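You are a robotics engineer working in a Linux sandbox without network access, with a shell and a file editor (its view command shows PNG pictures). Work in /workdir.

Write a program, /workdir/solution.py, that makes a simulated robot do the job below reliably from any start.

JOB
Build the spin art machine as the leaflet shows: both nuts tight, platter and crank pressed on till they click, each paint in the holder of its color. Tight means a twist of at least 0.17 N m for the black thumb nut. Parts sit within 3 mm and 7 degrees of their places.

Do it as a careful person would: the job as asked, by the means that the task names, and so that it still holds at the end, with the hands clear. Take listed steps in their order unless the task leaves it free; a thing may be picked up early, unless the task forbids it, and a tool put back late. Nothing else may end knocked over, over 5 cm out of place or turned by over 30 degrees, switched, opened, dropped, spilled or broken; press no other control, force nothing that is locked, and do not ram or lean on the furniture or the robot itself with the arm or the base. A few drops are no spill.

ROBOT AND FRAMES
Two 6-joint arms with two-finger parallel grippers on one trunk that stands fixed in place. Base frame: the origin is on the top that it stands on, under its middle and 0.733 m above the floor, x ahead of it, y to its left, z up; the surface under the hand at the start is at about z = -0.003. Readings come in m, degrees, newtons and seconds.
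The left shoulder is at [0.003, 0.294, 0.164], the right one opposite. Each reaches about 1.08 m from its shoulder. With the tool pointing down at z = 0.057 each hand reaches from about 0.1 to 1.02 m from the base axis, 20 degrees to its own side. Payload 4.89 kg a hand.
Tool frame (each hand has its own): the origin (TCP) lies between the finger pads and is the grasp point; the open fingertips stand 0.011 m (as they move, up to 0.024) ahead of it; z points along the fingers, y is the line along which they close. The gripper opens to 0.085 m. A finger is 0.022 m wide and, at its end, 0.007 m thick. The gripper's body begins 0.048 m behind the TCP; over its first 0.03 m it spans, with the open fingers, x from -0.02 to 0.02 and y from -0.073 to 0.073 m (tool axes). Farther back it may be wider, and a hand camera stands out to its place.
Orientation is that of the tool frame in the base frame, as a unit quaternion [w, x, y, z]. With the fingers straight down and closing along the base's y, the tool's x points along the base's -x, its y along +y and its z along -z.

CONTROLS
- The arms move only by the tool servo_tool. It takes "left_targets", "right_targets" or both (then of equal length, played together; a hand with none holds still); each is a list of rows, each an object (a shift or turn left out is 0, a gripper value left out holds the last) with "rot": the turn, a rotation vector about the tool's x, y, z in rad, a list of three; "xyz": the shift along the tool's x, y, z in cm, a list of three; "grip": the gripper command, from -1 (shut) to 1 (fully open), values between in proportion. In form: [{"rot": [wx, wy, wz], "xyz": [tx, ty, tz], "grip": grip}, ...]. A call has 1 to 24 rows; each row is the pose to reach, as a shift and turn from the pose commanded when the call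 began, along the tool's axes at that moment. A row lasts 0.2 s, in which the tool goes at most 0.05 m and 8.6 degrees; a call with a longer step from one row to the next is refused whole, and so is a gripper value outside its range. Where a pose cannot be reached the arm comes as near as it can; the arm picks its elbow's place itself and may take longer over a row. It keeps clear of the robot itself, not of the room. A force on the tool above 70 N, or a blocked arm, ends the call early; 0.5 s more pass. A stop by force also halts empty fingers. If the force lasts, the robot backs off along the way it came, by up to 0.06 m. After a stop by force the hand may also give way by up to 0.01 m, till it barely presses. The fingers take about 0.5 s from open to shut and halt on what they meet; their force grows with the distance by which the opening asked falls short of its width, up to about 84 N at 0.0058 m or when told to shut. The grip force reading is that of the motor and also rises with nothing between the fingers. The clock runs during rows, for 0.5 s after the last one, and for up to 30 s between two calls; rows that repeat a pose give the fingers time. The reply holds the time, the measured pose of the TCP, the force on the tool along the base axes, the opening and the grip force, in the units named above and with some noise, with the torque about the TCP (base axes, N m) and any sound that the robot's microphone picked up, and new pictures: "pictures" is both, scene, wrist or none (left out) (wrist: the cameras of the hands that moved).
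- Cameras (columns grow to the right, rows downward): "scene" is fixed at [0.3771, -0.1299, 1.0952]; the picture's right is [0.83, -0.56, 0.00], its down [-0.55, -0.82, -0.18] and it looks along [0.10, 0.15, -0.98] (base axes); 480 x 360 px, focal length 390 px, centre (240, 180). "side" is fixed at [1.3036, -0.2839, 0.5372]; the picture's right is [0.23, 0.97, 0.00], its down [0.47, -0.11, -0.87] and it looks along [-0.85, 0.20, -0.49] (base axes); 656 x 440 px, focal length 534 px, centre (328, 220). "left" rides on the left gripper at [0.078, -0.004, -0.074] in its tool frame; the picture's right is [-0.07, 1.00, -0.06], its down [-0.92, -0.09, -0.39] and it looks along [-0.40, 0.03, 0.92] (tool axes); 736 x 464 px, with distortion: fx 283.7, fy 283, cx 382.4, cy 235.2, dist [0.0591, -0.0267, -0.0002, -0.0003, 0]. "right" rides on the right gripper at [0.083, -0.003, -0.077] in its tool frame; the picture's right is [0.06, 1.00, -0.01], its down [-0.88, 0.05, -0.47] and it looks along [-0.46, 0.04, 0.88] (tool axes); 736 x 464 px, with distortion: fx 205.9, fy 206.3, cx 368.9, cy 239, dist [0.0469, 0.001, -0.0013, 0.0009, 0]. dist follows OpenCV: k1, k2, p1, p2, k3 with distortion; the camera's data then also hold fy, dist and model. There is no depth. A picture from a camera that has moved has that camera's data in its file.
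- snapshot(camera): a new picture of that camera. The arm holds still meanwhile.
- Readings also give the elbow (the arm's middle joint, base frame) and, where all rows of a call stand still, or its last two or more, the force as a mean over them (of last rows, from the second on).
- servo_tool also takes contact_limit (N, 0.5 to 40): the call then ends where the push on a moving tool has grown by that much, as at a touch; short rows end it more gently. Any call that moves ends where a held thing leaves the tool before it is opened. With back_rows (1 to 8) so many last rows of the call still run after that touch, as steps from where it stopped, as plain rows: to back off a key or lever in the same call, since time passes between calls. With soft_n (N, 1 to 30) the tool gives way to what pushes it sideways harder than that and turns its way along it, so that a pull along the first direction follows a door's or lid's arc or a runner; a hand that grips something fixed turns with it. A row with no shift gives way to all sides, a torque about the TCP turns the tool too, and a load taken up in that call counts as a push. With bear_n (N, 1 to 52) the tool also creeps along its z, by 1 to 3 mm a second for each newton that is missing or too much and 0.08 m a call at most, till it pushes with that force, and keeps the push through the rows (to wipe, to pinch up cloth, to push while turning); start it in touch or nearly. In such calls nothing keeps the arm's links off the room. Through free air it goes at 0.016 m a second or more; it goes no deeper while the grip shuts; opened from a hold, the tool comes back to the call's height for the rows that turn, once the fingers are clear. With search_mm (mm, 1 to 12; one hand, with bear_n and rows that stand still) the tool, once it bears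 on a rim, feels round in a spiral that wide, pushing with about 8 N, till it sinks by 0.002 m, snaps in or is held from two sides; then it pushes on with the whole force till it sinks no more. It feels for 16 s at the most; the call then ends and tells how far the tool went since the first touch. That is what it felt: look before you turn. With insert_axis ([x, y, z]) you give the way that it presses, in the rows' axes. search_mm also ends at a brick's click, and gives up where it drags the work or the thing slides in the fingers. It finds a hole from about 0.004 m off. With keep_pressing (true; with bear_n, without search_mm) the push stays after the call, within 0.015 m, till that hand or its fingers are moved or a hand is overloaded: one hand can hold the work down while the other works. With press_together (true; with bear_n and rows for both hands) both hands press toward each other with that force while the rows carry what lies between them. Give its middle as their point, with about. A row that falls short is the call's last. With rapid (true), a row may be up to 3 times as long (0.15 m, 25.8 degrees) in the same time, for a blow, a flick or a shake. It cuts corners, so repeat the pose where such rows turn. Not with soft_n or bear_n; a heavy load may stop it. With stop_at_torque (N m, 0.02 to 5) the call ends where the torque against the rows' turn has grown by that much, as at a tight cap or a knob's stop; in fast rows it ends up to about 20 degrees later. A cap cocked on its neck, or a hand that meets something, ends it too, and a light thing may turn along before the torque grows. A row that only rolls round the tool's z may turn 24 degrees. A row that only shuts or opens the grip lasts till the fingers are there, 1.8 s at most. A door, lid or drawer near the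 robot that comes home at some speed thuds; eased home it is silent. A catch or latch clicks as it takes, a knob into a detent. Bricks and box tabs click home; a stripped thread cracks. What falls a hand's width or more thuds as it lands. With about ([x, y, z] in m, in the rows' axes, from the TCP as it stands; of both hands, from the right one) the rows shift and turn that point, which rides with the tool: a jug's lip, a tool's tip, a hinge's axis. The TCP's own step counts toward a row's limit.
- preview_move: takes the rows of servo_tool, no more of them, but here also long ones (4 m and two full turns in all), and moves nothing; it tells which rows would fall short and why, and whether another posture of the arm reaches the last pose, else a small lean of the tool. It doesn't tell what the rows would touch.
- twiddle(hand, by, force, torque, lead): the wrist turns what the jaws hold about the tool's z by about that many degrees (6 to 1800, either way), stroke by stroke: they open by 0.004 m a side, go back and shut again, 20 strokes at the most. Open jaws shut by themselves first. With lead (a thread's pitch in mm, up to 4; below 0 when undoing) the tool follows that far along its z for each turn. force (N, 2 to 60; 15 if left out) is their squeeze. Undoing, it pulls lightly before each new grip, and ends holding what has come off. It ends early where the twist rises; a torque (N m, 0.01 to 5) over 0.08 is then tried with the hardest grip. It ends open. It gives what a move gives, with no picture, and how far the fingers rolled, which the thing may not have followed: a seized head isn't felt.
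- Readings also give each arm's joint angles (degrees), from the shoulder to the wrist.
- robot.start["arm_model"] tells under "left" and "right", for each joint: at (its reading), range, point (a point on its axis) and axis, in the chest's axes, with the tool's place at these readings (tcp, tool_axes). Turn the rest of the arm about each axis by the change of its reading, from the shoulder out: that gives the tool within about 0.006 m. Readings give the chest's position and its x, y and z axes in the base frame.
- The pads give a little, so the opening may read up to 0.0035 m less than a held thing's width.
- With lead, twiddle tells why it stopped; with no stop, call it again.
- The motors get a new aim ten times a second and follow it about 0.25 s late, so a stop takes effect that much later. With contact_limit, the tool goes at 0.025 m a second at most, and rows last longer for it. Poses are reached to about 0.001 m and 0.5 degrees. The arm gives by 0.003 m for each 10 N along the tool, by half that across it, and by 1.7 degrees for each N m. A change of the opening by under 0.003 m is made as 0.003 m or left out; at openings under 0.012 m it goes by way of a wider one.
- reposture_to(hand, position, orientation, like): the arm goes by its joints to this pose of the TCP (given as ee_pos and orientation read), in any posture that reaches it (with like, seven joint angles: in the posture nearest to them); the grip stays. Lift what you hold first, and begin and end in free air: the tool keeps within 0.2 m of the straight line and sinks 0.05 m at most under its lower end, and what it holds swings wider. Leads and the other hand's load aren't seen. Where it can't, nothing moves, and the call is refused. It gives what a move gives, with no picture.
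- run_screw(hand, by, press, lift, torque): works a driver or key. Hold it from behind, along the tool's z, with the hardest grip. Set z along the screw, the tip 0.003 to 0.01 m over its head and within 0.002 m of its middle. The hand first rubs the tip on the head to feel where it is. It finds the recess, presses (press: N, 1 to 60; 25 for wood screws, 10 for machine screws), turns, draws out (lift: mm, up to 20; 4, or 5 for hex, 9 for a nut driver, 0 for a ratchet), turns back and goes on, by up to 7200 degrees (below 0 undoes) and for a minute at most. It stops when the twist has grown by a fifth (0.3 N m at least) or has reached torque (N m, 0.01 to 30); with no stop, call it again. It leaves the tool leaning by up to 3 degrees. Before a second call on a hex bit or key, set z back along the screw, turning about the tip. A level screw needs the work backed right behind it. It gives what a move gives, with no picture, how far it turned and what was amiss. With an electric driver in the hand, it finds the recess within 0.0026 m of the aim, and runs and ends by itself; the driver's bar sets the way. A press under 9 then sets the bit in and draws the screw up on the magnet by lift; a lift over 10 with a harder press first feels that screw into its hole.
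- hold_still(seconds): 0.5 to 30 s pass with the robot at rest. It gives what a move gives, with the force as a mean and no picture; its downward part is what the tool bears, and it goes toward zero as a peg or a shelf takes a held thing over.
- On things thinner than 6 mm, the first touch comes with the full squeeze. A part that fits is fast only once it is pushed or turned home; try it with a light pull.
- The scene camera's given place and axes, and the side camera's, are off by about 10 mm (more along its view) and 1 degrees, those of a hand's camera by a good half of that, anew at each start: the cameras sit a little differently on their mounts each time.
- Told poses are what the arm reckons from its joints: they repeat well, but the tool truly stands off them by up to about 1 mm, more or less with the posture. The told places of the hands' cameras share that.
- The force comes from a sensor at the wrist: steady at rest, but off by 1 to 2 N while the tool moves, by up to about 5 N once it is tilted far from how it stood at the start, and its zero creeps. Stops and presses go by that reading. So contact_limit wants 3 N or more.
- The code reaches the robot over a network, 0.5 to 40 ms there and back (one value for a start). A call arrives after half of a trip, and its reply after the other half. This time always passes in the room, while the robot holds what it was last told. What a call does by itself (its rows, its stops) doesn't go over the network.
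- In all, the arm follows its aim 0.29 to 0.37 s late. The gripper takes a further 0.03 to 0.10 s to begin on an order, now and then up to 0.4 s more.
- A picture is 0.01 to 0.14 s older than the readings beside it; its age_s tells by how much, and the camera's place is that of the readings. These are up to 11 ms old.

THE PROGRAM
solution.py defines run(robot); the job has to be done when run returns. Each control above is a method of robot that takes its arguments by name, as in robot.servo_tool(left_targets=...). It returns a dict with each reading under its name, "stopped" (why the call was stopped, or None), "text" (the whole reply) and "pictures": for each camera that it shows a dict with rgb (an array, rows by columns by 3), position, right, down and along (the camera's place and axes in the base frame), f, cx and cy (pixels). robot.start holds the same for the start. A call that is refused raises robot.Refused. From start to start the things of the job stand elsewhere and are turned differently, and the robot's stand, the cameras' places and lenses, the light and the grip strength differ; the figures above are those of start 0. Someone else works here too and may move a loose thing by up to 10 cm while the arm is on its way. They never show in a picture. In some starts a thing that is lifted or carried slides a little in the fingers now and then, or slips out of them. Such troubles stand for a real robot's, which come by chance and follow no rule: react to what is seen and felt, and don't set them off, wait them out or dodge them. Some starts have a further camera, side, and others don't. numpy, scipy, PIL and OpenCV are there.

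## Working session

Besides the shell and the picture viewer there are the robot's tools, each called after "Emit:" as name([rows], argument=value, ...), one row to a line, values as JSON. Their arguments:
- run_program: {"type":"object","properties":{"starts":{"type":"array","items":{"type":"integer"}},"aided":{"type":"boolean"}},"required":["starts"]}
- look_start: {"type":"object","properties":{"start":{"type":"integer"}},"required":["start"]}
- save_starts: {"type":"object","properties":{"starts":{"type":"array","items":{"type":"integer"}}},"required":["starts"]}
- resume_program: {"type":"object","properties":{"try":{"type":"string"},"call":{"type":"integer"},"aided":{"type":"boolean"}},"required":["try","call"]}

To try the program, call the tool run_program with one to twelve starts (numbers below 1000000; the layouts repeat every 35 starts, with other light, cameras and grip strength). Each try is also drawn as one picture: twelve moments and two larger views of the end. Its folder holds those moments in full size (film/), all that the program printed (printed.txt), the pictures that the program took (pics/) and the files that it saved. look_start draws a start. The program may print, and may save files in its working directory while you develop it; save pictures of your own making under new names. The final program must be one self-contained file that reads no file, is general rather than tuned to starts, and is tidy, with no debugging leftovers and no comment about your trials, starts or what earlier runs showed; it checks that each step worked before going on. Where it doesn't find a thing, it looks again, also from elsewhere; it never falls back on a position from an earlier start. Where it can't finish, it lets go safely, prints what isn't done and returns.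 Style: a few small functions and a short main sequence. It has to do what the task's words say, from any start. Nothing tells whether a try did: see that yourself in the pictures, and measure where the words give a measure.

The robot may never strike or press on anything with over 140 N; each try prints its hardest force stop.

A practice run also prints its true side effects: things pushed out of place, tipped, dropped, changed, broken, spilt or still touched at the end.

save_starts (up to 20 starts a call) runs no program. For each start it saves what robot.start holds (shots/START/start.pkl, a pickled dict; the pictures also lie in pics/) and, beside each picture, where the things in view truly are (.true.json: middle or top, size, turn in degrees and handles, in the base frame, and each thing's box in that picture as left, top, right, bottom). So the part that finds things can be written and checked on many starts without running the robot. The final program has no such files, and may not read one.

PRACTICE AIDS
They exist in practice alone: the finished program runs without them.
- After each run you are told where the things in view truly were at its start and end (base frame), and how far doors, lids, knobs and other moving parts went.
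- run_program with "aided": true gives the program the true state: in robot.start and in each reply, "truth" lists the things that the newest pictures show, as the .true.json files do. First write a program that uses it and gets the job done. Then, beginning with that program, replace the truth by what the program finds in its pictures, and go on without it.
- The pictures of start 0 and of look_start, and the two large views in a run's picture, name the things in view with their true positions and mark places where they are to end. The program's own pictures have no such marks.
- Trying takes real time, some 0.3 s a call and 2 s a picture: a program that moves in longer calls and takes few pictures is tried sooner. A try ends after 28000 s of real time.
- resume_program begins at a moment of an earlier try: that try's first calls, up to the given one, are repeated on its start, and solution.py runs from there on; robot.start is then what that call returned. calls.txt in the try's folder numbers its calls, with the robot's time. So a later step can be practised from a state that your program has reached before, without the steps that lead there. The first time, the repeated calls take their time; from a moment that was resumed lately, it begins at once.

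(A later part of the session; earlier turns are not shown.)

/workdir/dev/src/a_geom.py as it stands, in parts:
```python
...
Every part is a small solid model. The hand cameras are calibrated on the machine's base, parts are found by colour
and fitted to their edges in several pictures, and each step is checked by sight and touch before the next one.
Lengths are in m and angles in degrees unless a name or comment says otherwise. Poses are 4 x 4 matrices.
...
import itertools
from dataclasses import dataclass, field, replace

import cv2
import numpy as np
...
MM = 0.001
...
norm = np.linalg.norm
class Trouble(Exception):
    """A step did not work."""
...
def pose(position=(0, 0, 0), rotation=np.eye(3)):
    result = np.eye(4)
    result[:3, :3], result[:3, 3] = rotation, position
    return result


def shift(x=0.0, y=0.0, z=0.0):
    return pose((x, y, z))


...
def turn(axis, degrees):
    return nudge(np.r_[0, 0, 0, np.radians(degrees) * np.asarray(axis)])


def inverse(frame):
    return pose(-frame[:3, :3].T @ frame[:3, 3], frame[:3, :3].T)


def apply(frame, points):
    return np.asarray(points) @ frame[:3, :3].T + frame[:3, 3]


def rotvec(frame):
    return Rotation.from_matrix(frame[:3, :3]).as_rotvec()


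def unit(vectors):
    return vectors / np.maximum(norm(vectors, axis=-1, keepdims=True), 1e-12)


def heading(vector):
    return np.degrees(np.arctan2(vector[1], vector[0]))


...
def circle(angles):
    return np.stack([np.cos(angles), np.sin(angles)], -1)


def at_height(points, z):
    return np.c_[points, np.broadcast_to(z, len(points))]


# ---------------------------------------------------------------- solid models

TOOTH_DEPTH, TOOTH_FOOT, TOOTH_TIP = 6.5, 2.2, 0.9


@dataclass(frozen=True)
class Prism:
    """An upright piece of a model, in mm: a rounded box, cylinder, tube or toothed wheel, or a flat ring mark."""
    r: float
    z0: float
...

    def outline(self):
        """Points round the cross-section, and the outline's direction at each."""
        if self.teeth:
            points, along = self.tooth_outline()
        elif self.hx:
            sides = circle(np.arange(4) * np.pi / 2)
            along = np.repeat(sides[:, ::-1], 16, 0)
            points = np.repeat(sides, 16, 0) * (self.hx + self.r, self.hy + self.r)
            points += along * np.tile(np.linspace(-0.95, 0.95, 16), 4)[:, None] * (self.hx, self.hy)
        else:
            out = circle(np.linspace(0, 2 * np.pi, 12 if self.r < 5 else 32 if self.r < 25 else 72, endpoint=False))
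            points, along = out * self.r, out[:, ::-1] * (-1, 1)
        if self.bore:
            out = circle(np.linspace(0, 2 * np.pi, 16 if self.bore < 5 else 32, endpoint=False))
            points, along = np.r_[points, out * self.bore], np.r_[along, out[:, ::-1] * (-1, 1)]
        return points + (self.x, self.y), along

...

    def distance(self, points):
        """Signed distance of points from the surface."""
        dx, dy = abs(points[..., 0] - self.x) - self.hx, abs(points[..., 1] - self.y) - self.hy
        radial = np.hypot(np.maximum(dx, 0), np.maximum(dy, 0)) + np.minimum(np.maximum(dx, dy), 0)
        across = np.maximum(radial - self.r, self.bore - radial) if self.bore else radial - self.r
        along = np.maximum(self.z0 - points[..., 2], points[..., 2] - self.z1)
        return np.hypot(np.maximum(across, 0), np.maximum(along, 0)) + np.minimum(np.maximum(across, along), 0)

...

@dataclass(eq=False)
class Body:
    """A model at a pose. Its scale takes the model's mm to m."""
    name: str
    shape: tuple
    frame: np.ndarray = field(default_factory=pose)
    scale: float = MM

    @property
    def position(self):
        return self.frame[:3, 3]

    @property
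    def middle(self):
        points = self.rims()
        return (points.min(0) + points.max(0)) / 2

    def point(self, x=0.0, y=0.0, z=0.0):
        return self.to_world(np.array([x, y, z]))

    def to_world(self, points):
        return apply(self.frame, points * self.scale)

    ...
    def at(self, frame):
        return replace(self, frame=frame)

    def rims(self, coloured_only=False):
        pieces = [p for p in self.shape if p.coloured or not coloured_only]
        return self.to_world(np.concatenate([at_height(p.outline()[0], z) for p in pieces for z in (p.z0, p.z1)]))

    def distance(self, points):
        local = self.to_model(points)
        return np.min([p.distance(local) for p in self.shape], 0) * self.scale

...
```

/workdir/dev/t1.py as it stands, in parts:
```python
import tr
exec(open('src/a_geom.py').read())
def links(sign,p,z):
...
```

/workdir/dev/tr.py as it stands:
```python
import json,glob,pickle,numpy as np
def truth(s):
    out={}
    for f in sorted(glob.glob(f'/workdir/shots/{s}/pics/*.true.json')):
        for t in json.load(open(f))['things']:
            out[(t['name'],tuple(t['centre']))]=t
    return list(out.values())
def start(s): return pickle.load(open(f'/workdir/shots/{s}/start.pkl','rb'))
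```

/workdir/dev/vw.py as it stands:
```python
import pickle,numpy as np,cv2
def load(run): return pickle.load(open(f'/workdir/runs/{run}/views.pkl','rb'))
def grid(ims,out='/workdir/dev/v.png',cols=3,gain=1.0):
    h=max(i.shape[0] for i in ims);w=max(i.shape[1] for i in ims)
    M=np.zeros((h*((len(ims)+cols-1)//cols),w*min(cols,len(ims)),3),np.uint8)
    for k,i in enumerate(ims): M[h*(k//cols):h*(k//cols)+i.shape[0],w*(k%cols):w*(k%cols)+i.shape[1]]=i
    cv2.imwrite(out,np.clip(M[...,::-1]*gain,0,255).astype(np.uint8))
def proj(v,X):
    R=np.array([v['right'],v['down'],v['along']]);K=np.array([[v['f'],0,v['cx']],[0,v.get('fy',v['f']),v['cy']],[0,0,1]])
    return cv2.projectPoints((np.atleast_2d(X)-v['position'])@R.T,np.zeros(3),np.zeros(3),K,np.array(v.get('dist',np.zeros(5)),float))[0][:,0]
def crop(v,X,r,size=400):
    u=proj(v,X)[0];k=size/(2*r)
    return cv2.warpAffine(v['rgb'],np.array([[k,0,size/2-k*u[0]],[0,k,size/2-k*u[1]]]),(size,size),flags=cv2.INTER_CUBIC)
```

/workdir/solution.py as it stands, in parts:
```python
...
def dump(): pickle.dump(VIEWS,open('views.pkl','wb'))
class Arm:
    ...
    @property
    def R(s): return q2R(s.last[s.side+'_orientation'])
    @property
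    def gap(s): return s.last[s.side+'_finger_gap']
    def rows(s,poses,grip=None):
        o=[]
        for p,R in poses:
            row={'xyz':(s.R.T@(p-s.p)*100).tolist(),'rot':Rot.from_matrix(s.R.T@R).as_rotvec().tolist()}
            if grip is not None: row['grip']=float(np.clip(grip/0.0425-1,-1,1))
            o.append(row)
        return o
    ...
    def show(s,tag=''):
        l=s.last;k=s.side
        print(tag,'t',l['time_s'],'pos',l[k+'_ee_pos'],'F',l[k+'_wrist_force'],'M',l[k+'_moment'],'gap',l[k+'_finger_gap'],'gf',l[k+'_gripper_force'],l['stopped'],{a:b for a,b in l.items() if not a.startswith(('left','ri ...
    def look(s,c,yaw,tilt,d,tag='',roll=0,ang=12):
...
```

View /workdir/dev/v.png

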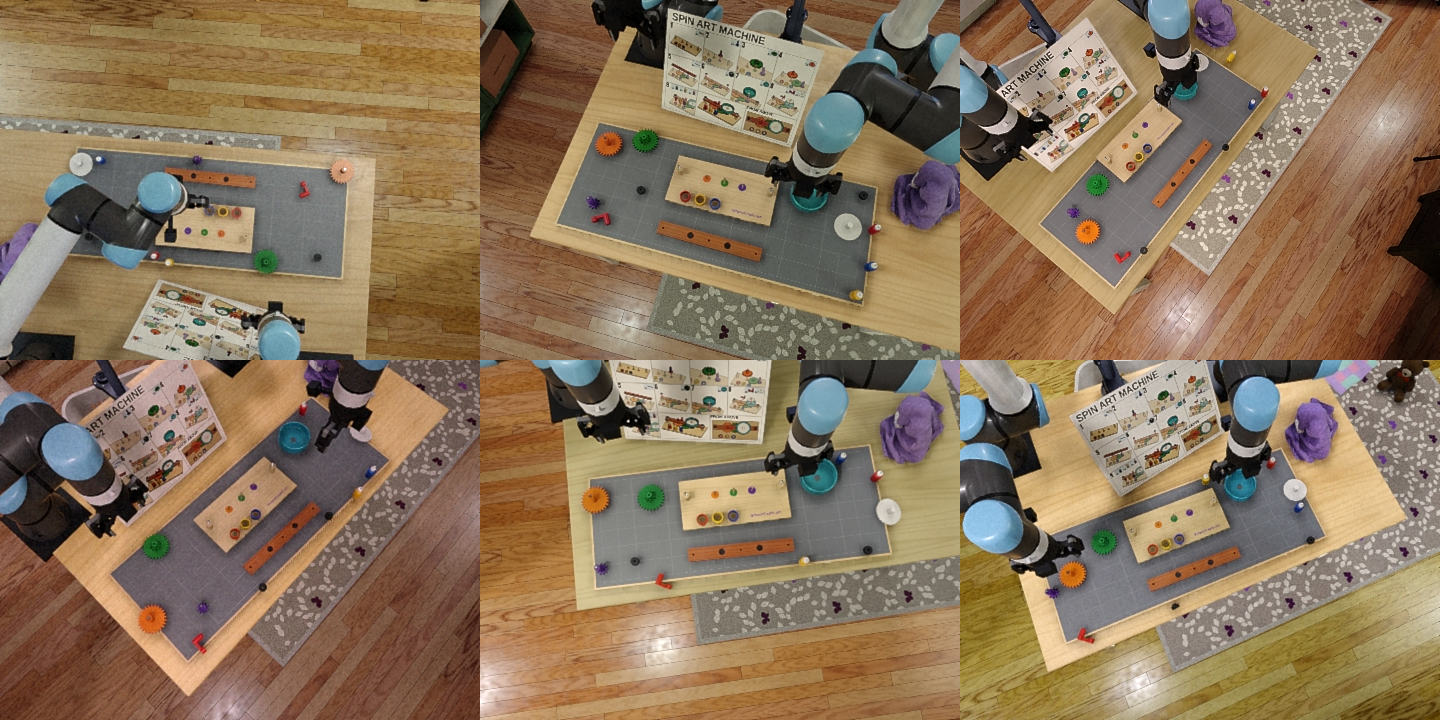

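```bash
cd /workdir/dev; python - <<'E'
p='src/a_geom.py';s=open(p).read()
s=s.replace("from dataclasses import dataclass, field, replace\n","from dataclasses import dataclass, field, replace\nfrom functools import lru_cache\n")
s=s.replace('''    def outline(self):
''','''    @lru_cache(None)
    def outline(self):
''')
s=s.replace('''@dataclass(eq=False)
class Body:
    """A model at a pose. Its scale takes the model's mm to m."""''','''@lru_cache(None)
def surface(shape, spacing):
    """Points on a model's sides, in rings at most so many mm apart."""
    return np.concatenate([at_height(p.outline()[0][::2], z) for p in shape
                           for z in np.linspace(p.z0, p.z1, 2 + int((p.z1 - p.z0) / spacing))])


@dataclass(eq=False)
class Body:
    """A model at a pose. Its scale takes the model's mm to m; the arms keep its margin away from it."""''')
s=s.replace('''    scale: float = MM

''','''    scale: float = MM
    margin: float = 0.004

''')
s=s.replace('''        points = self.rims()
''','''        points = self.points()
''')
a=s.index("    def rims(");b=s.index("    def distance(self, points):\n        local")
s=s[:a]+'''    def points(self, spacing=np.inf):
        return self.to_world(surface(self.shape, spacing))

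'''+s[b:]
s=s.replace('''def at_height(points, z):
    return np.c_[points, np.broadcast_to(z, len(points))]
''','''def at_height(points, z):
    return np.c_[points, np.broadcast_to(z, len(points))]


def cheapest(priced, surcharge):
    """The lowest total and its choice among (price, choice) pairs; the surcharge is reckoned only while it matters."""
    best = np.inf, None
    for price, choice in sorted(priced, key=lambda pair: pair[0]):
        if price >= best[0]:
            break
        best = min(best, (price + surcharge(choice), choice), key=lambda pair: pair[0])
    return best
''')
open(p,'w').write(s.rstrip()+'\n')
E
cat > src/b_arm.py <<'E'
# ---------------------------------------------------------------- arms

DOWN = turn(Y, 180)
WIDE = 0.085
ROLL_LIMIT = 165
UPPER_ARM, FOREARM, SIDE_OFFSET, WRIST_LINK, HAND_LENGTH = 0.425, 0.392, 0.134, 0.1, 0.242
LINK_RADII = np.repeat([0.06, 0.05, 0.055, 0.04, 0.045, 0.045], 16)
FINGER = (0, 38, 22, 7.4), (8, 40, 22, 14), (39, 70, 39, 32)  # mm from and to behind the tip, width, thickness
PALM = (Prism(0, -95, -46, hx=20, hy=68), Prism(43, -280, -67), Prism(0, -118, -82, x=-45, hx=15, hy=22),
        Prism(0, -115, -63, x=75, hx=37, hy=25))


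def tip_reach(gap):
    """How far the fingertips stand ahead of the TCP."""
    return np.sqrt(0.05715 ** 2 - (gap / 2 - 0.006) ** 2) - 0.03315


def hand_model(tool, gap):
    gap = round(float(gap), 3)
    half, tip = gap / 2 / MM, tip_reach(gap) / MM
    fingers = tuple(Prism(0, tip - back, tip - front, y=side * (half + thick / 2), hx=wide / 2, hy=thick / 2)
                    for front, back, wide, thick in FINGER for side in (-1, 1))
    return Body("hand", fingers + PALM, tool, margin=0.04)


class Arm:
    """One arm: its readings, its reach and its moves. The load is the held part, in the tool's frame."""

    def __init__(self, robot, side):
        self.robot, self.side, self.reply = robot, side, robot.start
        self.sign = -1 if side == "left" else 1
        self.hub = np.add(robot.start["arm_model"][side]["point"][0], robot.start["chest position"])
        self.mount, self.grey = np.zeros(6), np.full(3, 90.0)
        self.load = None
        self.rest = self.tool

    def read(self, name):
        return np.array(self.reply[f"{self.side}_{name}"], float)

    @property
    def tool(self):
        return pose(self.read("ee_pos"), Rotation.from_quat(np.roll(self.read("orientation"), -1)).as_matrix())

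    @property
    def gap(self):
        return float(self.read("finger_gap"))

    @property
    def held(self):
        return self.load.at(self.tool @ self.load.frame)

    def directions(self, position, pointing):
        """The way the arm faces, its inner side and the way of its wrist link."""
        wrist = position - HAND_LENGTH * pointing - self.hub
        aside = np.arcsin(min(1.0, SIDE_OFFSET / norm(wrist[:2])))
        ahead = np.r_[circle(np.arctan2(wrist[1], wrist[0]) - self.sign * aside), 0]
        inward = self.sign * np.cross(Z, ahead)
        return ahead, inward, -self.sign * unit(np.cross(inward, pointing))

    def roll(self, tool):
        link = self.directions(tool[:3, 3], tool[:3, 2])[2]
        return -heading(-link @ tool[:3, :3])

    def rolled(self, position, pointing, roll):
        """The tool's pose with the last joint at this angle."""
        back = -self.directions(position, pointing)[2]
        return pose(position, np.c_[back, np.cross(pointing, back), pointing]) @ turn(Z, roll)

    def links(self, tool):
        """Points along the arm's links, or None where the pose is out of reach."""
        ahead, inward, link = self.directions(tool[:3, 3], tool[:3, 2])
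        wrist, offset = tool[:3, 3] - HAND_LENGTH * tool[:3, 2] - self.hub, SIDE_OFFSET * inward
        end = wrist - WRIST_LINK * link - offset
        span = norm(end)
        if not 0.14 < span < 0.8 or norm(wrist[:2]) < 0.19 or abs(self.roll(tool)) > ROLL_LIMIT + 3:
            return None
        rise = np.arctan2(end[2], end @ ahead)
        rise += np.arccos((UPPER_ARM ** 2 + span ** 2 - FOREARM ** 2) / (2 * UPPER_ARM * span))
        elbow = UPPER_ARM * (np.cos(rise) * ahead + np.sin(rise) * Z)
        starts = [0 * offset, 1.03 * offset, elbow + offset, elbow, end, end + offset]
        ends = [1.18 * offset, elbow + offset, elbow, end, end + offset, wrist]
        return self.hub + np.linspace(starts, ends, 16, axis=1).reshape(-1, 3)

    def crowding(self, tool, obstacles, gap=None, extra=0.0, with_load=False):
        """By how many mm in all the arm at this pose comes within the obstacles' margins."""
        links = self.links(tool)
        if links is None:
            return 1000.0
        points = [links, hand_model(tool, self.gap if gap is None else gap).points(14)]
        if with_load and self.load:
            points.append(apply(tool, self.load.points(14)))
        points = np.concatenate(points)
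        radii = np.r_[LINK_RADII, np.full(len(points) - len(links), extra)]
        total = 0.0
        for body in obstacles:
            size = abs(surface(body.shape, np.inf)).max() * body.scale
            near = (abs(points - body.position).max(1) - radii) < 1.5 * size + body.margin
            total += (body.margin + radii[near] - body.distance(points[near])).max(initial=0) if near.any() else 0
        return total / MM

    def between(self, start, goal, step=0.04, step_turn=8.0):
        """Poses that lead from start to goal without taking the wrist past its stops."""
        ends = np.array([np.r_[p[:3, 3], p[:3, 2], self.roll(p)] for p in (start, goal)])
        count = 1 + int(norm(ends[1, :3] - ends[0, :3]) / step)
        while True:
            path = [self.rolled(v[:3], unit(v[3:6]), v[6]) for v in np.linspace(*ends, count + 1)]
            widest = max(np.degrees(norm(rotvec(inverse(a) @ b))) for a, b in zip(path, path[1:]))
            if widest <= step_turn or count > 100:
                return path[1:]
            count = 1 + int(count * widest / step_turn)

    def send(self, rows, **options):
        """Plays rows. Tells whether a stop that was asked for ended them."""
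        self.reply = self.robot.servo_tool(**{f"{self.side}_targets": rows}, **options)
        stop = self.reply["stopped"] or ""
        if "out of reach" in self.reply["text"] or "blocked" in stop or (stop and not options):
            raise Trouble(f"the {self.side} arm was stopped: {stop or 'out of reach'}")
        return bool(stop)

    def follow(self, path, gap=None, **options):
        grip = {} if gap is None else {"grip": float(np.clip(2 * gap / WIDE - 1, -1, 1))}
        for first in range(0, len(path), 24):
            steps = [inverse(self.tool) @ p for p in path[first:first + 24]]
            if self.send([{"xyz": (100 * s[:3, 3]).tolist(), "rot": rotvec(s).tolist(), **grip} for s in steps],
                         **options):
                return True
        return False

    def move(self, goal, gap=None, step=0.04, **options):
        return self.follow(self.between(self.tool, goal, step) + [goal] * 2, gap, **options)

    def spin(self, roll, step=22.0, sink=0.0, **options):
        """Rolls the tool about its own axis till the last joint is at this angle."""
        by = roll - self.roll(self.tool)
        shares = [*np.linspace(0, 1, 2 + int(abs(by) / step))[1:], 1.0, 1.0]
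        return self.send([{"rot": [0, 0, float(np.radians(by) * s)], "xyz": [0, 0, float(100 * sink * s)]}
                          for s in shares], **options)

    def set_gap(self, gap):
        self.send([{"grip": float(np.clip(2 * gap / WIDE - 1, -1, 1))}] * 2)

    def travel(self, goal, obstacles, gap=None):
        """Goes up, across and down to the goal, as low as is safe."""
        start = self.tool
        heights = np.arange(min(start[2, 3], goal[2, 3]), 0.5, 0.025)
        routes = [(10 * z, [shift(z=max(0, z - p[2, 3])) @ p for p in (start, goal)]) for z in heights]
        widest = max(self.gap, gap or 0)
        rise, drop = cheapest(routes, lambda route: max(
            self.crowding(p, obstacles, widest, 0.015, True) for p in route[:1] + self.between(*route, 0.025, 20)))[1]
        if rise[2, 3] > start[2, 3] + MM:
            self.move(rise)
        self.move(drop, gap)
        if drop[2, 3] > goal[2, 3] + MM:
            self.move(goal)

    def look(self):
        return View(self.robot.snapshot(camera=self.side)["pictures"][self.side], self, self.tool, self.gap)
E
cat > src/d_parts.py <<'E'
# ---------------------------------------------------------------- the parts, in mm

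P = Prism
PIN_X, POST_X, HOLDER_Y = 54.8, 137.6, -72.2
HOLDER_X = -100.3, -55.2, -10.0
BASE = (P(2, -15, 0, y=-20, hx=155.5, hy=71.7),
        *[P(11.9, 0, 0, x=x) for x in (-PIN_X, 0, PIN_X)],
        *[P(3, 0, height, x=x) for x, height in ((-PIN_X, 25), (0, 39), (PIN_X, 25))],
        *[P(16, 0, 14, x=x, y=HOLDER_Y, bore=12.3) for x in HOLDER_X],
        *[P(r, z0, z1, x=x) for x in (-POST_X, POST_X) for r, z0, z1 in ((10, 0, 32), (3, 32, 55))])
BRIDGE = (P(0.5, 0, 10, hx=152, hy=18.5), *[P(9.4, 10, 10, x=x) for x in (-PIN_X, PIN_X)],
          *[P(3.2, 10, 10, x=x) for x in (-POST_X, 0, POST_X)])
PURPLE = P(18, 0, 8.5, teeth=10), P(9, 8.5, 50.5), P(3.5, 50.5, 60, coloured=False)
GREEN = P(42, 0, 8, teeth=26), P(18, 8, 18, teeth=10), P(8, 18, 31, bore=3.1)
ORANGE = P(42, 9.5, 17.5, teeth=26), P(11, 0, 9.5), P(9, 17.5, 50.5), P(3.5, 50.5, 60, coloured=False)
GUARD = P(52.2, 0, 30, bore=48.8), P(48.8, 0, 3.5, bore=9.6)
PLATTER = P(39.2, 0, 4), P(7.8, 4, 25.5)
DROPPER = P(12, 0, 38), P(7.3, 42, 50, coloured=False), P(2.1, 50, 60, coloured=False)
NUT = P(12.5, 3, 15.5, bore=3.2), P(9, 0, 3)
CRANK = P(9, 0, 14), P(8, 0, 34, x=33), P(0.3, 0, 7.5, x=16.5, hx=16.5, hy=5.1)
BOARD = (P(0, -12, 0, hx=430, hy=170),)
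TABLE = (P(0, -300, 0, hx=3000, hy=3000),)
LEAFLET = (P(0, -4, 0, y=150, hx=210, hy=150),)
LEAFLET_LEAN = shift(y=-0.094) @ turn(X, 62)
TRUNK = P(35, 0, 1200), P(75, 0, 240, x=60, y=420), P(75, 0, 240, x=60, y=-420)
E
cat > collect.py <<'E'
import pickle,time
REC=[]
def View(picture,arm,tool,gap):
    d=dict(picture);d.update(side=arm.side,tool=tool,gap=gap,tag=TAG[0]);REC.append(d);return d
TAG=['']
SHAPES={'purple':PURPLE,'green':GREEN,'orange':ORANGE,'bridge':BRIDGE,'guard':GUARD,'platter':PLATTER,'dropper':DROPPER,'nut':NUT,'crank':CRANK}
def run(robot):
    t0=time.time()
    arms=[Arm(robot,s) for s in('left','right')]
    T={}
    def note(q):
        for t in q.get('truth') or []:
            T[t['name'],round(t['centre'][1],1) if 'nut' in t['name'] else 0]=t
    note(robot.start)
    try:
        TAG[0]='high'
        for a in sorted(arms,key=lambda a:-a.sign*a.tool[1,3]):
            a.move(shift(z=0.42-a.tool[2,3])@a.tool);a.move(a.rolled(np.array([0.36,-a.sign*0.18,0.42]),-Z,0))
        for a in arms:
            for r in(-135,-45,45,135): a.spin(r);a.look()
        q=robot.snapshot(camera='scene');note(q);REC.append(dict(q['pictures']['scene'],side='scene',tag='scene'))
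        g=lambda n:[t for t in T.values() if n in t['name']][0]
        fr=lambda t,k:pose([*t['centre'][:2],t['foot_top_z'][k]])@turn(Z,t['yaw'])
        sc=g('base')['size'][0]/316
        base=Body('base',BASE,fr(g('base'),0)@shift(0,20*sc,15*sc),sc)
        board=Body('board',BOARD,fr(g('board'),1),margin=MM)
        obs=[base,board,Body('table',TABLE,fr(g('board'),0),margin=MM),Body('leaflet',LEAFLET,fr(g('leaflet'),0)@LEAFLET_LEAN,margin=0.015),Body('trunk',TRUNK,margin=0.02)]
        for a in arms:
            opts=[(-o/5,a.rolled(a.hub+turn(Z,-a.sign*o)[:3,:3]@[0.27,a.sign*SIDE_OFFSET,0.27],-Z,0)) for o in range(-20,31,5)]
            c,a.rest=cheapest(opts,lambda p:a.crowding(p,obs));print('rest',a.side,c)
        def inspect(pt,dist,use,rolls=(-110,0,110),lean0=np.zeros(3)):
            opts=[]
            for a in use:
                for lean,az in [(0,0)]+list(itertools.product((15,28,40),range(0,360,30))):
                    z=-(turn(Z,az)@turn(Y,lean))[:3,2]
                    opts.append((10*norm(pt[:2]-a.hub[:2])+10*norm(z+Z-lean0),(a,pt-dist*z,z)))
            oth=lambda a:obs+[hand_model(b.rest,WIDE) for b in arms if b is not a]
            t=time.process_time()
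            c,(a,p,z)=cheapest(opts,lambda o:max(o[0].crowding(o[0].rolled(o[1],o[2],r),oth(o[0])) for r in rolls))
            for b in arms:
                if b is not a and norm(b.tool[:3,3]-b.rest[:3,3])>0.02: b.travel(b.rest,obs+[hand_model(a.tool,WIDE)])
            rolls=sorted(rolls,reverse=bool(a.roll(a.tool)>0))
            try:
                a.travel(a.rolled(p,z,np.clip(a.roll(a.tool),min(rolls),max(rolls))),oth(a))
                for r in rolls: a.spin(r);a.look()
            except Trouble as e: print('TROUBLE',e,a.reply['text'][-300:])
            print(TAG[0][:14],a.side,'cost %.1f lean %.0f cpu %.1f t %.0f err %.1f roll %.1f J7 %.1f'%(c,np.degrees(np.arccos(-z[2])),time.process_time()-t,a.reply['time_s'],norm(a.tool[:3,3]-p)/MM,a.roll(a.tool),a.read('joint angles')[6]))
        for a in arms:
            TAG[0]='cal'
            for x in(-80,80): inspect(base.point(x,-20),0.17,[a])
            out=unit(np.r_[base.position[:2]-a.hub[:2],0])
            for az in(-75,75): inspect(base.point(0,-20),0.16,[a],(-55,55),0.5*turn(Z,az)[:3,:3]@out)
            TAG[0]='survey'
            inspect(min((board.point(x) for x in(-300,300)),key=lambda p:a.sign*p[1]),0.3,[a],(-135,-45,45,135))
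        for t in sorted(T.values(),key=lambda t:t['centre'][1]):
            if any(k in t['name'] for k in SHAPES):
                TAG[0]=t['name']+' %.3f %.3f'%tuple(t['centre'][:2]);inspect(np.array([*t['centre'][:2],board.position[2]])+np.r_[np.random.randn(2)*0.005,0],0.24 if 'bridge' in t['name'] else 0.13,arms)
    finally:
        pickle.dump((REC,list(T.values())),open('views.pkl','wb'));print('real',time.time()-t0)
E
cat src/a_geom.py src/b_arm.py src/d_parts.py collect.py > ../solution.py; python - <<'E'
import sys; sys.path.insert(0,'/workdir/dev')
import tr,time
exec(open('/workdir/solution.py').read())
class R: start=tr.start(0)
for s in('left','right'):
    a=Arm(R,s);print(a.roll(a.tool),a.read('joint angles')[6],a.links(a.tool)[47],a.read('elbow'),abs(a.rolled(a.tool[:3,3],a.tool[:3,2],a.roll(a.tool))-a.tool).max())
t=time.time()
for i in range(100):a.crowding(a.tool,[Body('b',BASE,shift(.4,-.3,.3)),Body('t',TABLE)]+[Body('g',GREEN)]*12)
print(time.time()-t,len(a.between(a.tool,a.rolled(np.array([.5,0,.2]),-Z,160))))
E
```

```text
-24.424982009924157 24.4 [0.07357864 0.4136879  0.58863439] [0.0711 0.4068 0.589 ] 5.837605529372538e-17
-13.106121149445274 -13.1 [-0.08591702 -0.38584324  0.56162965] [-0.0839 -0.3791  0.5619] 3.3306690738754696e-16
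0.2614250183105469 19
```

Emit:
run_program(starts=[30,1,32,3], aided=true)

```text
start 30: the program ran to its end; ended at 247 s after 173 calls; force stops 0; side effects: none; picture: runs/009_start30/film.png
truly, at the start (base frame, m): spin art base middle [0.465, -0.108, 0.042], turned 136.0 degrees; purple gear middle [0.844, -0.184, 0.038], turned 141.0 degrees; green gear middle [0.193, 0.227, 0.024], turned 62.0 degrees; orange gear middle [0.762, -0.393, 0.038], turned 139.0 degrees; gear bridge middle [0.569, 0.0, 0.014], turned 135.0 degrees; splash guard middle [0.25, 0.045, 0.023], turned 2.0 degrees; red paint dropper middle [0.296, 0.255, 0.038], turned -54.0 degrees; yellow paint dropper middle [0.148, 0.101, 0.038], turned 134.0 degrees; blue paint dropper middle [0.376, 0.265, 0.038], turned -89.0 degrees; black thumb nut middle [0.867, -0.268, 0.017], turned 109.0 degrees; black thumb nut middle [0.234, 0.306, 0.009], turned -135.0 degrees; white platter middle [0.598, -0.346, 0.022], turned -150.0 degrees; red crank middle [0.84, -0.332, 0.015], turned 136.0 degrees; spin art leaflet middle [0.275, -0.326, 0.13], turned 133.0 degrees; grey work board middle [0.496, -0.076, 0.003], turned 136.0 degrees
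truly, at the end (base frame, m): spin art base middle [0.465, -0.108, 0.042], turned 136.0 degrees; purple gear middle [0.844, -0.184, 0.038], turned 141.0 degrees; green gear middle [0.193, 0.227, 0.024], turned 62.0 degrees; orange gear middle [0.762, -0.393, 0.038], turned 139.0 degrees; gear bridge middle [0.569, 0.0, 0.014], turned 135.0 degrees; splash guard middle [0.25, 0.045, 0.023], turned 2.0 degrees; red paint dropper middle [0.296, 0.255, 0.038], turned -54.0 degrees; yellow paint dropper middle [0.148, 0.101, 0.038], turned 134.0 degrees; blue paint dropper middle [0.376, 0.265, 0.038], turned -89.0 degrees; black thumb nut middle [0.867, -0.268, 0.017], turned 109.0 degrees; black thumb nut middle [0.234, 0.306, 0.009], turned -135.0 degrees; white platter middle [0.598, -0.346, 0.022], turned -150.0 degrees; red crank middle [0.84, -0.332, 0.015], turned 136.0 degrees; purple t-shirt middle [-0.032, 0.171, 0.03], its own corners (two of the hem, then the upper outer ends) [[0.021, 0.24, -0.001], [-0.019, 0.177, -0.001], [-0.136, 0.204, -0.002], [0.063, 0.163, -0.002]], the middle of its top edge [-0.11, 0.124, -0.001], 21% lying open; spin art leaflet middle [0.292, -0.327, 0.13], turned 132.0 degrees
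rest left 148.7
rest right 151.7
cal left cost 162.1 lean 0 cpu 0.9 t 39 err 0.9 roll -109.8 J7 109.9
cal left cost 160.6 lean 0 cpu 0.6 t 48 err 0.8 roll 109.9 J7 -109.9
cal left cost 162.8 lean 28 cpu 0.5 t 55 err 0.7 roll -55.2 J7 55.1
cal left cost 162.8 lean 28 cpu 0.5 t 62 err 0.7 roll 54.9 J7 -54.9
survey left cost 158.3 lean 0 cpu 0.7 t 74 err 0.4 roll -135.3 J7 135.2
cal right cost 160.0 lean 0 cpu 0.8 t 87 err 1.2 roll 109.9 J7 109.9
cal right cost 159.8 lean 0 cpu 0.5 t 95 err 0.8 roll -110.1 J7 -110.0
cal right cost 161.2 lean 28 cpu 0.3 t 102 err 0.6 roll 55.4 J7 55.3
cal right cost 161.2 lean 28 cpu 0.4 t 109 err 1.3 roll -55.0 J7 -55.0
survey right cost 164.0 lean 15 cpu 0.5 t 120 err 1.1 roll 135.0 J7 135.0
orange gear 0. left cost 172.3 lean 40 cpu 1.6 t 139 err 0.8 roll 109.9 J7 -110.0
white platter  right cost 162.6 lean 15 cpu 1.9 t 159 err 1.3 roll 110.0 J7 110.0
red crank 0.84 left cost 172.3 lean 40 cpu 1.7 t 177 err 1.1 roll 110.2 J7 -110.2
black thumb nu left cost 172.1 lean 40 cpu 0.3 t 185 err 0.7 roll -109.8 J7 109.8
purple gear 0. left cost 169.4 lean 28 cpu 0.3 t 193 err 0.4 roll 110.3 J7 -110.3
gear bridge 0. left cost 161.2 lean 0 cpu 0.9 t 203 err 0.9 roll -109.9 J7 109.9
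splash guard 0 left cost 158.9 lean 0 cpu 1.1 t 213 err 0.7 roll 109.7 J7 -109.8
yellow paint d left cost 158.0 lean 0 cpu 0.8 t 221 err 0.3 roll -109.7 J7 109.8
green gear 0.1 left cost 157.2 lean 0 cpu 0.7 t 229 err 0.7 roll 109.9 J7 -110.1
red paint drop left cost 157.7 lean 0 cpu 0.6 t 237 err 1.0 roll -109.6 J7 109.6
blue paint dro left cost 158.2 lean 0 cpu 0.6 t 245 err 0.7 roll 110.2 J7 -110.2
TROUBLE the left arm was stopped: out of reach 3
right_gripper_force: 0.0
right_joint angles: [-15.4, -27.7, 0.0, 97.5, 69.8, 89.8, -0.7]
right_elbow: [-0.1291, -0.3611, 0.5399]
left joints allow a turn about the tool's z of: [60.0, 0.0]
chest position: [0.0003, -0.0, 0.1638]
chest axes: [[1.0, 0.0001, 0.0], [-0.0001, 1.0, 0.0], [0.0, 0.0, 1.0]]
black thumb nu left cost 156.7 lean 0 cpu 0.5 t 247 err 6.1 roll 109.5 J7 -109.5
real 206.28583550453186

start 1: the program ran to its end; ended at 266 s after 184 calls; force stops 0; side effects: none; picture: runs/009_start1/film.png
truly, at the start (base frame, m): spin art base middle [0.513, -0.049, 0.036], turned 89.0 degrees; purple gear middle [0.715, -0.01, 0.032], turned -29.0 degrees; green gear middle [0.418, -0.24, 0.019], turned 26.0 degrees; orange gear middle [0.707, -0.458, 0.032], turned 51.0 degrees; gear bridge middle [0.662, -0.052, 0.009], turned 88.0 degrees; splash guard middle [0.48, 0.222, 0.018], turned 164.0 degrees; red paint dropper middle [0.414, 0.095, 0.032], turned -43.0 degrees; yellow paint dropper middle [0.397, 0.051, 0.032], turned -10.0 degrees; blue paint dropper middle [0.695, 0.287, 0.032], turned -112.0 degrees; black thumb nut middle [0.44, -0.395, 0.012], turned 77.0 degrees; black thumb nut middle [0.459, 0.305, 0.012], turned 98.0 degrees; white platter middle [0.681, 0.353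, 0.016], turned -159.0 degrees; red crank middle [0.642, -0.338, 0.012], turned -154.0 degrees; spin art leaflet middle [0.206, -0.103, 0.125], turned 78.0 degrees; grey work board middle [0.558, -0.05, -0.002], turned 89.0 degrees
truly, at the end (base frame, m): spin art base middle [0.513, -0.049, 0.036], turned 89.0 degrees; purple gear middle [0.715, -0.01, 0.032], turned -29.0 degrees; green gear middle [0.418, -0.24, 0.019], turned 26.0 degrees; orange gear middle [0.707, -0.458, 0.032], turned 51.0 degrees; gear bridge middle [0.662, -0.052, 0.009], turned 88.0 degrees; splash guard middle [0.48, 0.222, 0.018], turned 164.0 degrees; red paint dropper middle [0.414, 0.095, 0.032], turned -43.0 degrees; yellow paint dropper middle [0.397, 0.051, 0.032], turned -10.0 degrees; blue paint dropper middle [0.695, 0.287, 0.032], turned -112.0 degrees; black thumb nut middle [0.44, -0.395, 0.012], turned 77.0 degrees; black thumb nut middle [0.459, 0.305, 0.012], turned 98.0 degrees; white platter middle [0.681, 0.353, 0.016], turned -159.0 degrees; red crank middle [0.642, -0.338, 0.012], turned -154.0 degrees; purple t-shirt middle [0.382, 0.496, 0.025], its own corners (two of the hem, then the upper outer ends) [[0.469, 0.503, -0.007], [0.395, 0.491, -0.006], [0.338, 0.596, -0.007], [0.439, 0.42, -0.007]], the middle of its top edge [0.295, 0.524, -0.006], 21% lying open; spin art leaflet middle [0.212, -0.106, 0.125], turned 80.0 degrees; grey work board middle [0.558, -0.05, -0.002], turned 89.0 degrees
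rest left 149.0
rest right 154.0
cal left cost 162.1 lean 0 cpu 0.9 t 38 err 0.7 roll -109.6 J7 109.7
cal left cost 161.0 lean 0 cpu 0.6 t 46 err 1.0 roll 109.8 J7 -109.9
cal left cost 162.7 lean 28 cpu 0.5 t 53 err 1.0 roll -55.1 J7 55.1
cal left cost 162.7 lean 28 cpu 0.5 t 60 err 1.2 roll 54.8 J7 -54.8
survey left cost 160.3 lean 0 cpu 0.8 t 71 err 1.6 roll -135.4 J7 135.2
cal right cost 160.4 lean 0 cpu 0.8 t 85 err 1.0 roll -109.8 J7 -109.8
cal right cost 161.4 lean 0 cpu 0.5 t 93 err 0.6 roll 110.2 J7 110.2
cal right cost 162.1 lean 28 cpu 0.4 t 100 err 0.8 roll -55.1 J7 -55.1
cal right cost 163.3 lean 15 cpu 0.4 t 106 err 0.4 roll 55.3 J7 55.3
survey right cost 162.6 lean 15 cpu 0.5 t 117 err 0.7 roll -135.1 J7 -135.1
orange gear 0. left cost 189.0 lean 40 cpu 1.6 t 138 err 3.0 roll -109.9 J7 109.9
black thumb nu right cost 163.3 lean 15 cpu 1.9 t 158 err 0.8 roll 110.1 J7 110.1
red crank 0.64 left cost 167.1 lean 15 cpu 1.6 t 176 err 5.4 roll -110.1 J7 110.1
green gear 0.4 right cost 159.0 lean 0 cpu 1.7 t 193 err 1.1 roll 110.1 J7 110.1
gear bridge 0. left cost 162.6 lean 0 cpu 1.2 t 208 err 1.7 roll -110.1 J7 110.1
purple gear 0. left cost 162.8 lean 0 cpu 0.7 t 216 err 0.4 roll 110.0 J7 -110.0
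yellow paint d left cost 160.0 lean 0 cpu 1.2 t 226 err 0.7 roll -110.1 J7 110.0
red paint drop left cost 159.9 lean 0 cpu 0.8 t 233 err 0.4 roll 109.9 J7 -110.0
splash guard 0 left cost 159.6 lean 0 cpu 0.8 t 241 err 0.5 roll -109.7 J7 109.7
blue paint dro left cost 161.6 lean 0 cpu 0.6 t 250 err 1.1 roll 109.9 J7 -109.8
black thumb nu left cost 159.1 lean 0 cpu 0.7 t 258 err 1.6 roll -109.8 J7 109.8
white platter  left cost 161.3 lean 0 cpu 0.6 t 266 err 1.4 roll 109.9 J7 -109.9
real 228.33236503601074

start 32: the program ran to its end; ended at 234 s after 175 calls; force stops 0; side effects: none; picture: runs/009_start32/film.png
truly, at the start (base frame, m): spin art base middle [0.433, 0.004, 0.038], turned 92.0 degrees; purple gear middle [0.635, -0.059, 0.034], turned -20.0 degrees; green gear middle [0.367, -0.207, 0.02], turned 87.0 degrees; orange gear middle [0.477, -0.438, 0.022], turned 107.0 degrees; gear bridge middle [0.583, 0.009, 0.01], turned 91.0 degrees; splash guard middle [0.374, 0.23, 0.019], turned 150.0 degrees; red paint dropper middle [0.442, 0.467, 0.005], turned -2.0 degrees; yellow paint dropper middle [0.5, 0.449, 0.022], turned 98.0 degrees; blue paint dropper middle [0.632, 0.385, 0.034], turned 61.0 degrees; black thumb nut middle [0.57, -0.313, 0.013], turned 45.0 degrees; black thumb nut middle [0.659, 0.095, 0.005], turned -92.0 degrees; white platter middle [0.354, 0.404, 0.017], turned -117.0 degrees; red crank middle [0.624, -0.28, 0.013], turned 145.0 degrees; grey work board middle [0.478, 0.006, -0.001], turned 92.0 degrees; spin art leaflet middle [0.174, -0.015, 0.126], turned 92.0 degrees
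truly, at the end (base frame, m): spin art base middle [0.433, 0.004, 0.038], turned 92.0 degrees; purple gear middle [0.635, -0.059, 0.034], turned -20.0 degrees; green gear middle [0.367, -0.207, 0.02], turned 87.0 degrees; orange gear middle [0.477, -0.438, 0.022], turned 107.0 degrees; gear bridge middle [0.583, 0.009, 0.01], turned 91.0 degrees; splash guard middle [0.374, 0.23, 0.019], turned 150.0 degrees; red paint dropper middle [0.442, 0.467, 0.005], turned -2.0 degrees; yellow paint dropper middle [0.5, 0.449, 0.022], turned 98.0 degrees; blue paint dropper middle [0.632, 0.385, 0.034], turned 61.0 degrees; black thumb nut middle [0.57, -0.313, 0.013], turned 45.0 degrees; black thumb nut middle [0.659, 0.095, 0.005], turned -92.0 degrees; white platter middle [0.354, 0.404, 0.017], turned -117.0 degrees; red crank middle [0.624, -0.28, 0.013], turned 145.0 degrees; purple t-shirt middle [0.291, 0.564, 0.025], its own corners (two of the hem, then the upper outer ends) [[0.378, 0.575, -0.006], [0.305, 0.559, -0.006], [0.242, 0.662, -0.006], [0.352, 0.491, -0.006]], the middle of its top edge [0.203, 0.588, -0.005], 21% lying open
rest left 148.85857864376274
rest right 151.680260511168
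cal left cost 161.1 lean 0 cpu 0.8 t 39 err 0.7 roll -109.7 J7 109.8
cal left cost 159.9 lean 0 cpu 0.6 t 47 err 0.7 roll 110.0 J7 -110.0
cal left cost 161.7 lean 28 cpu 0.4 t 54 err 0.9 roll -55.0 J7 55.1
cal left cost 161.7 lean 28 cpu 0.5 t 61 err 0.9 roll 54.7 J7 -54.7
survey left cost 159.1 lean 0 cpu 0.8 t 73 err 0.6 roll -135.3 J7 135.2
cal right cost 160.0 lean 0 cpu 0.8 t 88 err 2.4 roll 110.2 J7 110.2
cal right cost 161.1 lean 0 cpu 0.6 t 96 err 0.8 roll -110.0 J7 -110.1
cal right cost 161.8 lean 28 cpu 0.4 t 102 err 0.5 roll 55.1 J7 55.2
cal right cost 161.8 lean 28 cpu 0.5 t 110 err 0.4 roll -55.3 J7 -55.3
survey right cost 159.3 lean 0 cpu 0.6 t 121 err 0.8 roll 135.0 J7 135.0
orange gear 0. right cost 161.6 lean 15 cpu 0.5 t 129 err 1.2 roll -110.1 J7 -110.1
black thumb nu right cost 160.0 lean 0 cpu 0.6 t 138 err 1.2 roll 110.1 J7 110.2
red crank 0.62 right cost 160.6 lean 0 cpu 0.6 t 145 err 0.4 roll -109.6 J7 -109.6
green gear 0.3 right cost 158.6 lean 0 cpu 0.9 t 154 err 1.2 roll 109.7 J7 109.7
purple gear 0. right cost 161.6 lean 0 cpu 1.0 t 164 err 0.8 roll -110.1 J7 -110.1
gear bridge 0. left cost 161.6 lean 0 cpu 1.4 t 182 err 1.8 roll -109.9 J7 109.8
black thumb nu left cost 161.7 lean 0 cpu 0.7 t 191 err 0.8 roll 110.3 J7 -110.3
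splash guard 0 left cost 158.5 lean 0 cpu 0.9 t 200 err 0.2 roll -110.1 J7 110.2
blue paint dro left cost 160.6 lean 0 cpu 0.7 t 209 err 2.0 roll 109.9 J7 -109.9
white platter  left cost 157.9 lean 0 cpu 0.7 t 218 err 0.9 roll -110.3 J7 110.3
yellow paint d left cost 159.3 lean 0 cpu 0.5 t 226 err 0.7 roll 110.0 J7 -110.0
red paint drop left cost 158.7 lean 0 cpu 0.4 t 234 err 0.8 roll -110.2 J7 110.1
real 194.43429827690125

start 3: the program ran to its end; ended at 232 s after 175 calls; force stops 0; side effects: none; picture: runs/009_start3/film.png
truly, at the start (base frame, m): spin art base middle [0.521, -0.057, 0.036], turned 91.0 degrees; purple gear middle [0.339, -0.356, 0.003], turned -169.0 degrees; green gear middle [0.496, -0.294, 0.018], turned -35.0 degrees; orange gear middle [0.467, -0.428, 0.032], turned -134.0 degrees; gear bridge middle [0.671, -0.053, 0.008], turned 90.0 degrees; splash guard middle [0.462, 0.182, 0.018], turned -173.0 degrees; red paint dropper middle [0.557, 0.369, 0.032], turned 70.0 degrees; yellow paint dropper middle [0.462, 0.321, 0.032], turned -121.0 degrees; blue paint dropper middle [0.653, 0.371, 0.032], turned -19.0 degrees; black thumb nut middle [0.737, -0.274, 0.011], turned -179.0 degrees; black thumb nut middle [0.702, 0.345, 0.011], turned -122.0 degrees; white platter middle [0.529, 0.304, 0.016], turned 91.0 degrees; red crank middle [0.655, -0.335, 0.011], turned 171.0 degrees; grey work board middle [0.566, -0.056, -0.003], turned 91.0 degrees; spin art leaflet middle [0.268, -0.093, 0.124], turned 88.0 degrees
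truly, at the end (base frame, m): spin art base middle [0.521, -0.057, 0.036], turned 91.0 degrees; purple gear middle [0.339, -0.356, 0.003], turned -169.0 degrees; green gear middle [0.496, -0.294, 0.018], turned -35.0 degrees; orange gear middle [0.467, -0.428, 0.032], turned -134.0 degrees; gear bridge middle [0.671, -0.053, 0.008], turned 90.0 degrees; splash guard middle [0.462, 0.182, 0.018], turned -173.0 degrees; red paint dropper middle [0.557, 0.369, 0.032], turned 70.0 degrees; yellow paint dropper middle [0.462, 0.321, 0.032], turned -121.0 degrees; blue paint dropper middle [0.653, 0.371, 0.032], turned -19.0 degrees; black thumb nut middle [0.737, -0.274, 0.011], turned -179.0 degrees; black thumb nut middle [0.702, 0.345, 0.011], turned -122.0 degrees; white platter middle [0.529, 0.304, 0.016], turned 91.0 degrees; red crank middle [0.655, -0.335, 0.011], turned 171.0 degrees; purple t-shirt middle [0.371, 0.505, 0.023], its own corners (two of the hem, then the upper outer ends) [[0.458, 0.515, -0.008], [0.384, 0.5, -0.008], [0.322, 0.603, -0.008], [0.431, 0.431, -0.008]], the middle of its top edge [0.283, 0.528, -0.007], 21% lying open
rest left 148.90000000000003
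rest right 148.89999999999998
cal left cost 162.1 lean 0 cpu 0.8 t 40 err 1.5 roll -109.9 J7 109.9
cal left cost 161.0 lean 0 cpu 0.6 t 48 err 0.3 roll 110.0 J7 -110.1
cal left cost 162.8 lean 28 cpu 0.4 t 55 err 0.8 roll -55.0 J7 55.0
cal left cost 162.8 lean 28 cpu 0.5 t 62 err 1.0 roll 54.8 J7 -54.8
survey left cost 160.2 lean 0 cpu 0.8 t 74 err 1.7 roll -135.0 J7 135.0
cal right cost 160.3 lean 0 cpu 0.8 t 88 err 2.0 roll -110.2 J7 -110.1
cal right cost 161.3 lean 0 cpu 0.5 t 97 err 0.6 roll 110.0 J7 110.0
cal right cost 162.1 lean 28 cpu 0.4 t 103 err 0.8 roll -54.9 J7 -54.8
cal right cost 162.1 lean 28 cpu 0.5 t 110 err 0.7 roll 55.4 J7 55.4
survey right cost 160.1 lean 0 cpu 0.6 t 122 err 1.6 roll -135.0 J7 -135.0
orange gear 0. right cost 158.9 lean 0 cpu 0.5 t 130 err 0.3 roll 109.7 J7 109.7
purple gear 0. right cost 160.4 lean 15 cpu 0.6 t 138 err 1.0 roll -110.3 J7 -110.2
red crank 0.65 right cost 160.9 lean 0 cpu 0.7 t 147 err 1.0 roll 109.8 J7 109.9
green gear 0.4 right cost 159.5 lean 0 cpu 0.7 t 155 err 1.0 roll -110.3 J7 -110.3
black thumb nu right cost 161.9 lean 0 cpu 0.7 t 164 err 1.0 roll 109.8 J7 109.9
gear bridge 0. right cost 162.2 lean 0 cpu 0.7 t 173 err 1.1 roll -109.9 J7 -109.9
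splash guard 0 left cost 159.6 lean 0 cpu 1.3 t 191 err 1.9 roll -110.1 J7 110.1
white platter  left cost 159.8 lean 0 cpu 0.6 t 199 err 0.6 roll 110.1 J7 -110.0
yellow paint d left cost 159.0 lean 0 cpu 0.5 t 207 err 0.2 roll -109.6 J7 109.6
black thumb nu left cost 161.4 lean 0 cpu 0.6 t 216 err 0.5 roll 109.7 J7 -109.7
red paint drop left cost 159.8 lean 0 cpu 0.6 t 224 err 0.9 roll -110.3 J7 110.2
blue paint dro left cost 160.8 lean 0 cpu 0.6 t 232 err 0.8 roll 110.0 J7 -110.1
real 187.14919662475586
```

```bash
cd /workdir/runs; ls -la --time-style=full-iso 009*/views.pkl; tail -2 009_start30/calls.txt | cut -c1-400
```

```text
-rw-r--r-- 1 agent agent 74333351 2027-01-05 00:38:45.393373971 +0000 009_start1/views.pkl
-rw-r--r-- 1 agent agent 74333387 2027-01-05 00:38:10.417372692 +0000 009_start3/views.pkl
-rw-r--r-- 1 agent agent 71257824 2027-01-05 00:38:24.137373194 +0000 009_start30/views.pkl
-rw-r--r-- 1 agent agent 74333377 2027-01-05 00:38:18.241372978 +0000 009_start32/views.pkl
172 245.1 s snapshot
173 247.1 s servo_tool
```

```bash
cd /workdir/dev; python - <<'E'
from vw import *
ims=[]
for r in('009_start30','009_start1'):
    D,T=load(r);l=[t for t in T if 'leaflet' in t['name']][0];print(l)
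    for d in D:
        if d['side']=='right' and d['tag'] in('high','survey'): ims.append(cv2.resize(d['rgb'],None,fx=.5,fy=.5,interpolation=cv2.INTER_AREA))
grid(ims,cols=4,gain=1.3)
E
```

```text
{'name': 'spin art leaflet', 'centre': [0.275, -0.326, 0.13], 'size': [0.42, 0.193, 0.265], 'yaw': 133.0, 'tilt': 0, 'foot_top_z': [-0.003, 0.263]}
{'name': 'spin art leaflet', 'centre': [0.206, -0.103, 0.125], 'size': [0.42, 0.193, 0.265], 'yaw': 78.0, 'tilt': 0, 'foot_top_z': [-0.008, 0.257]}
```

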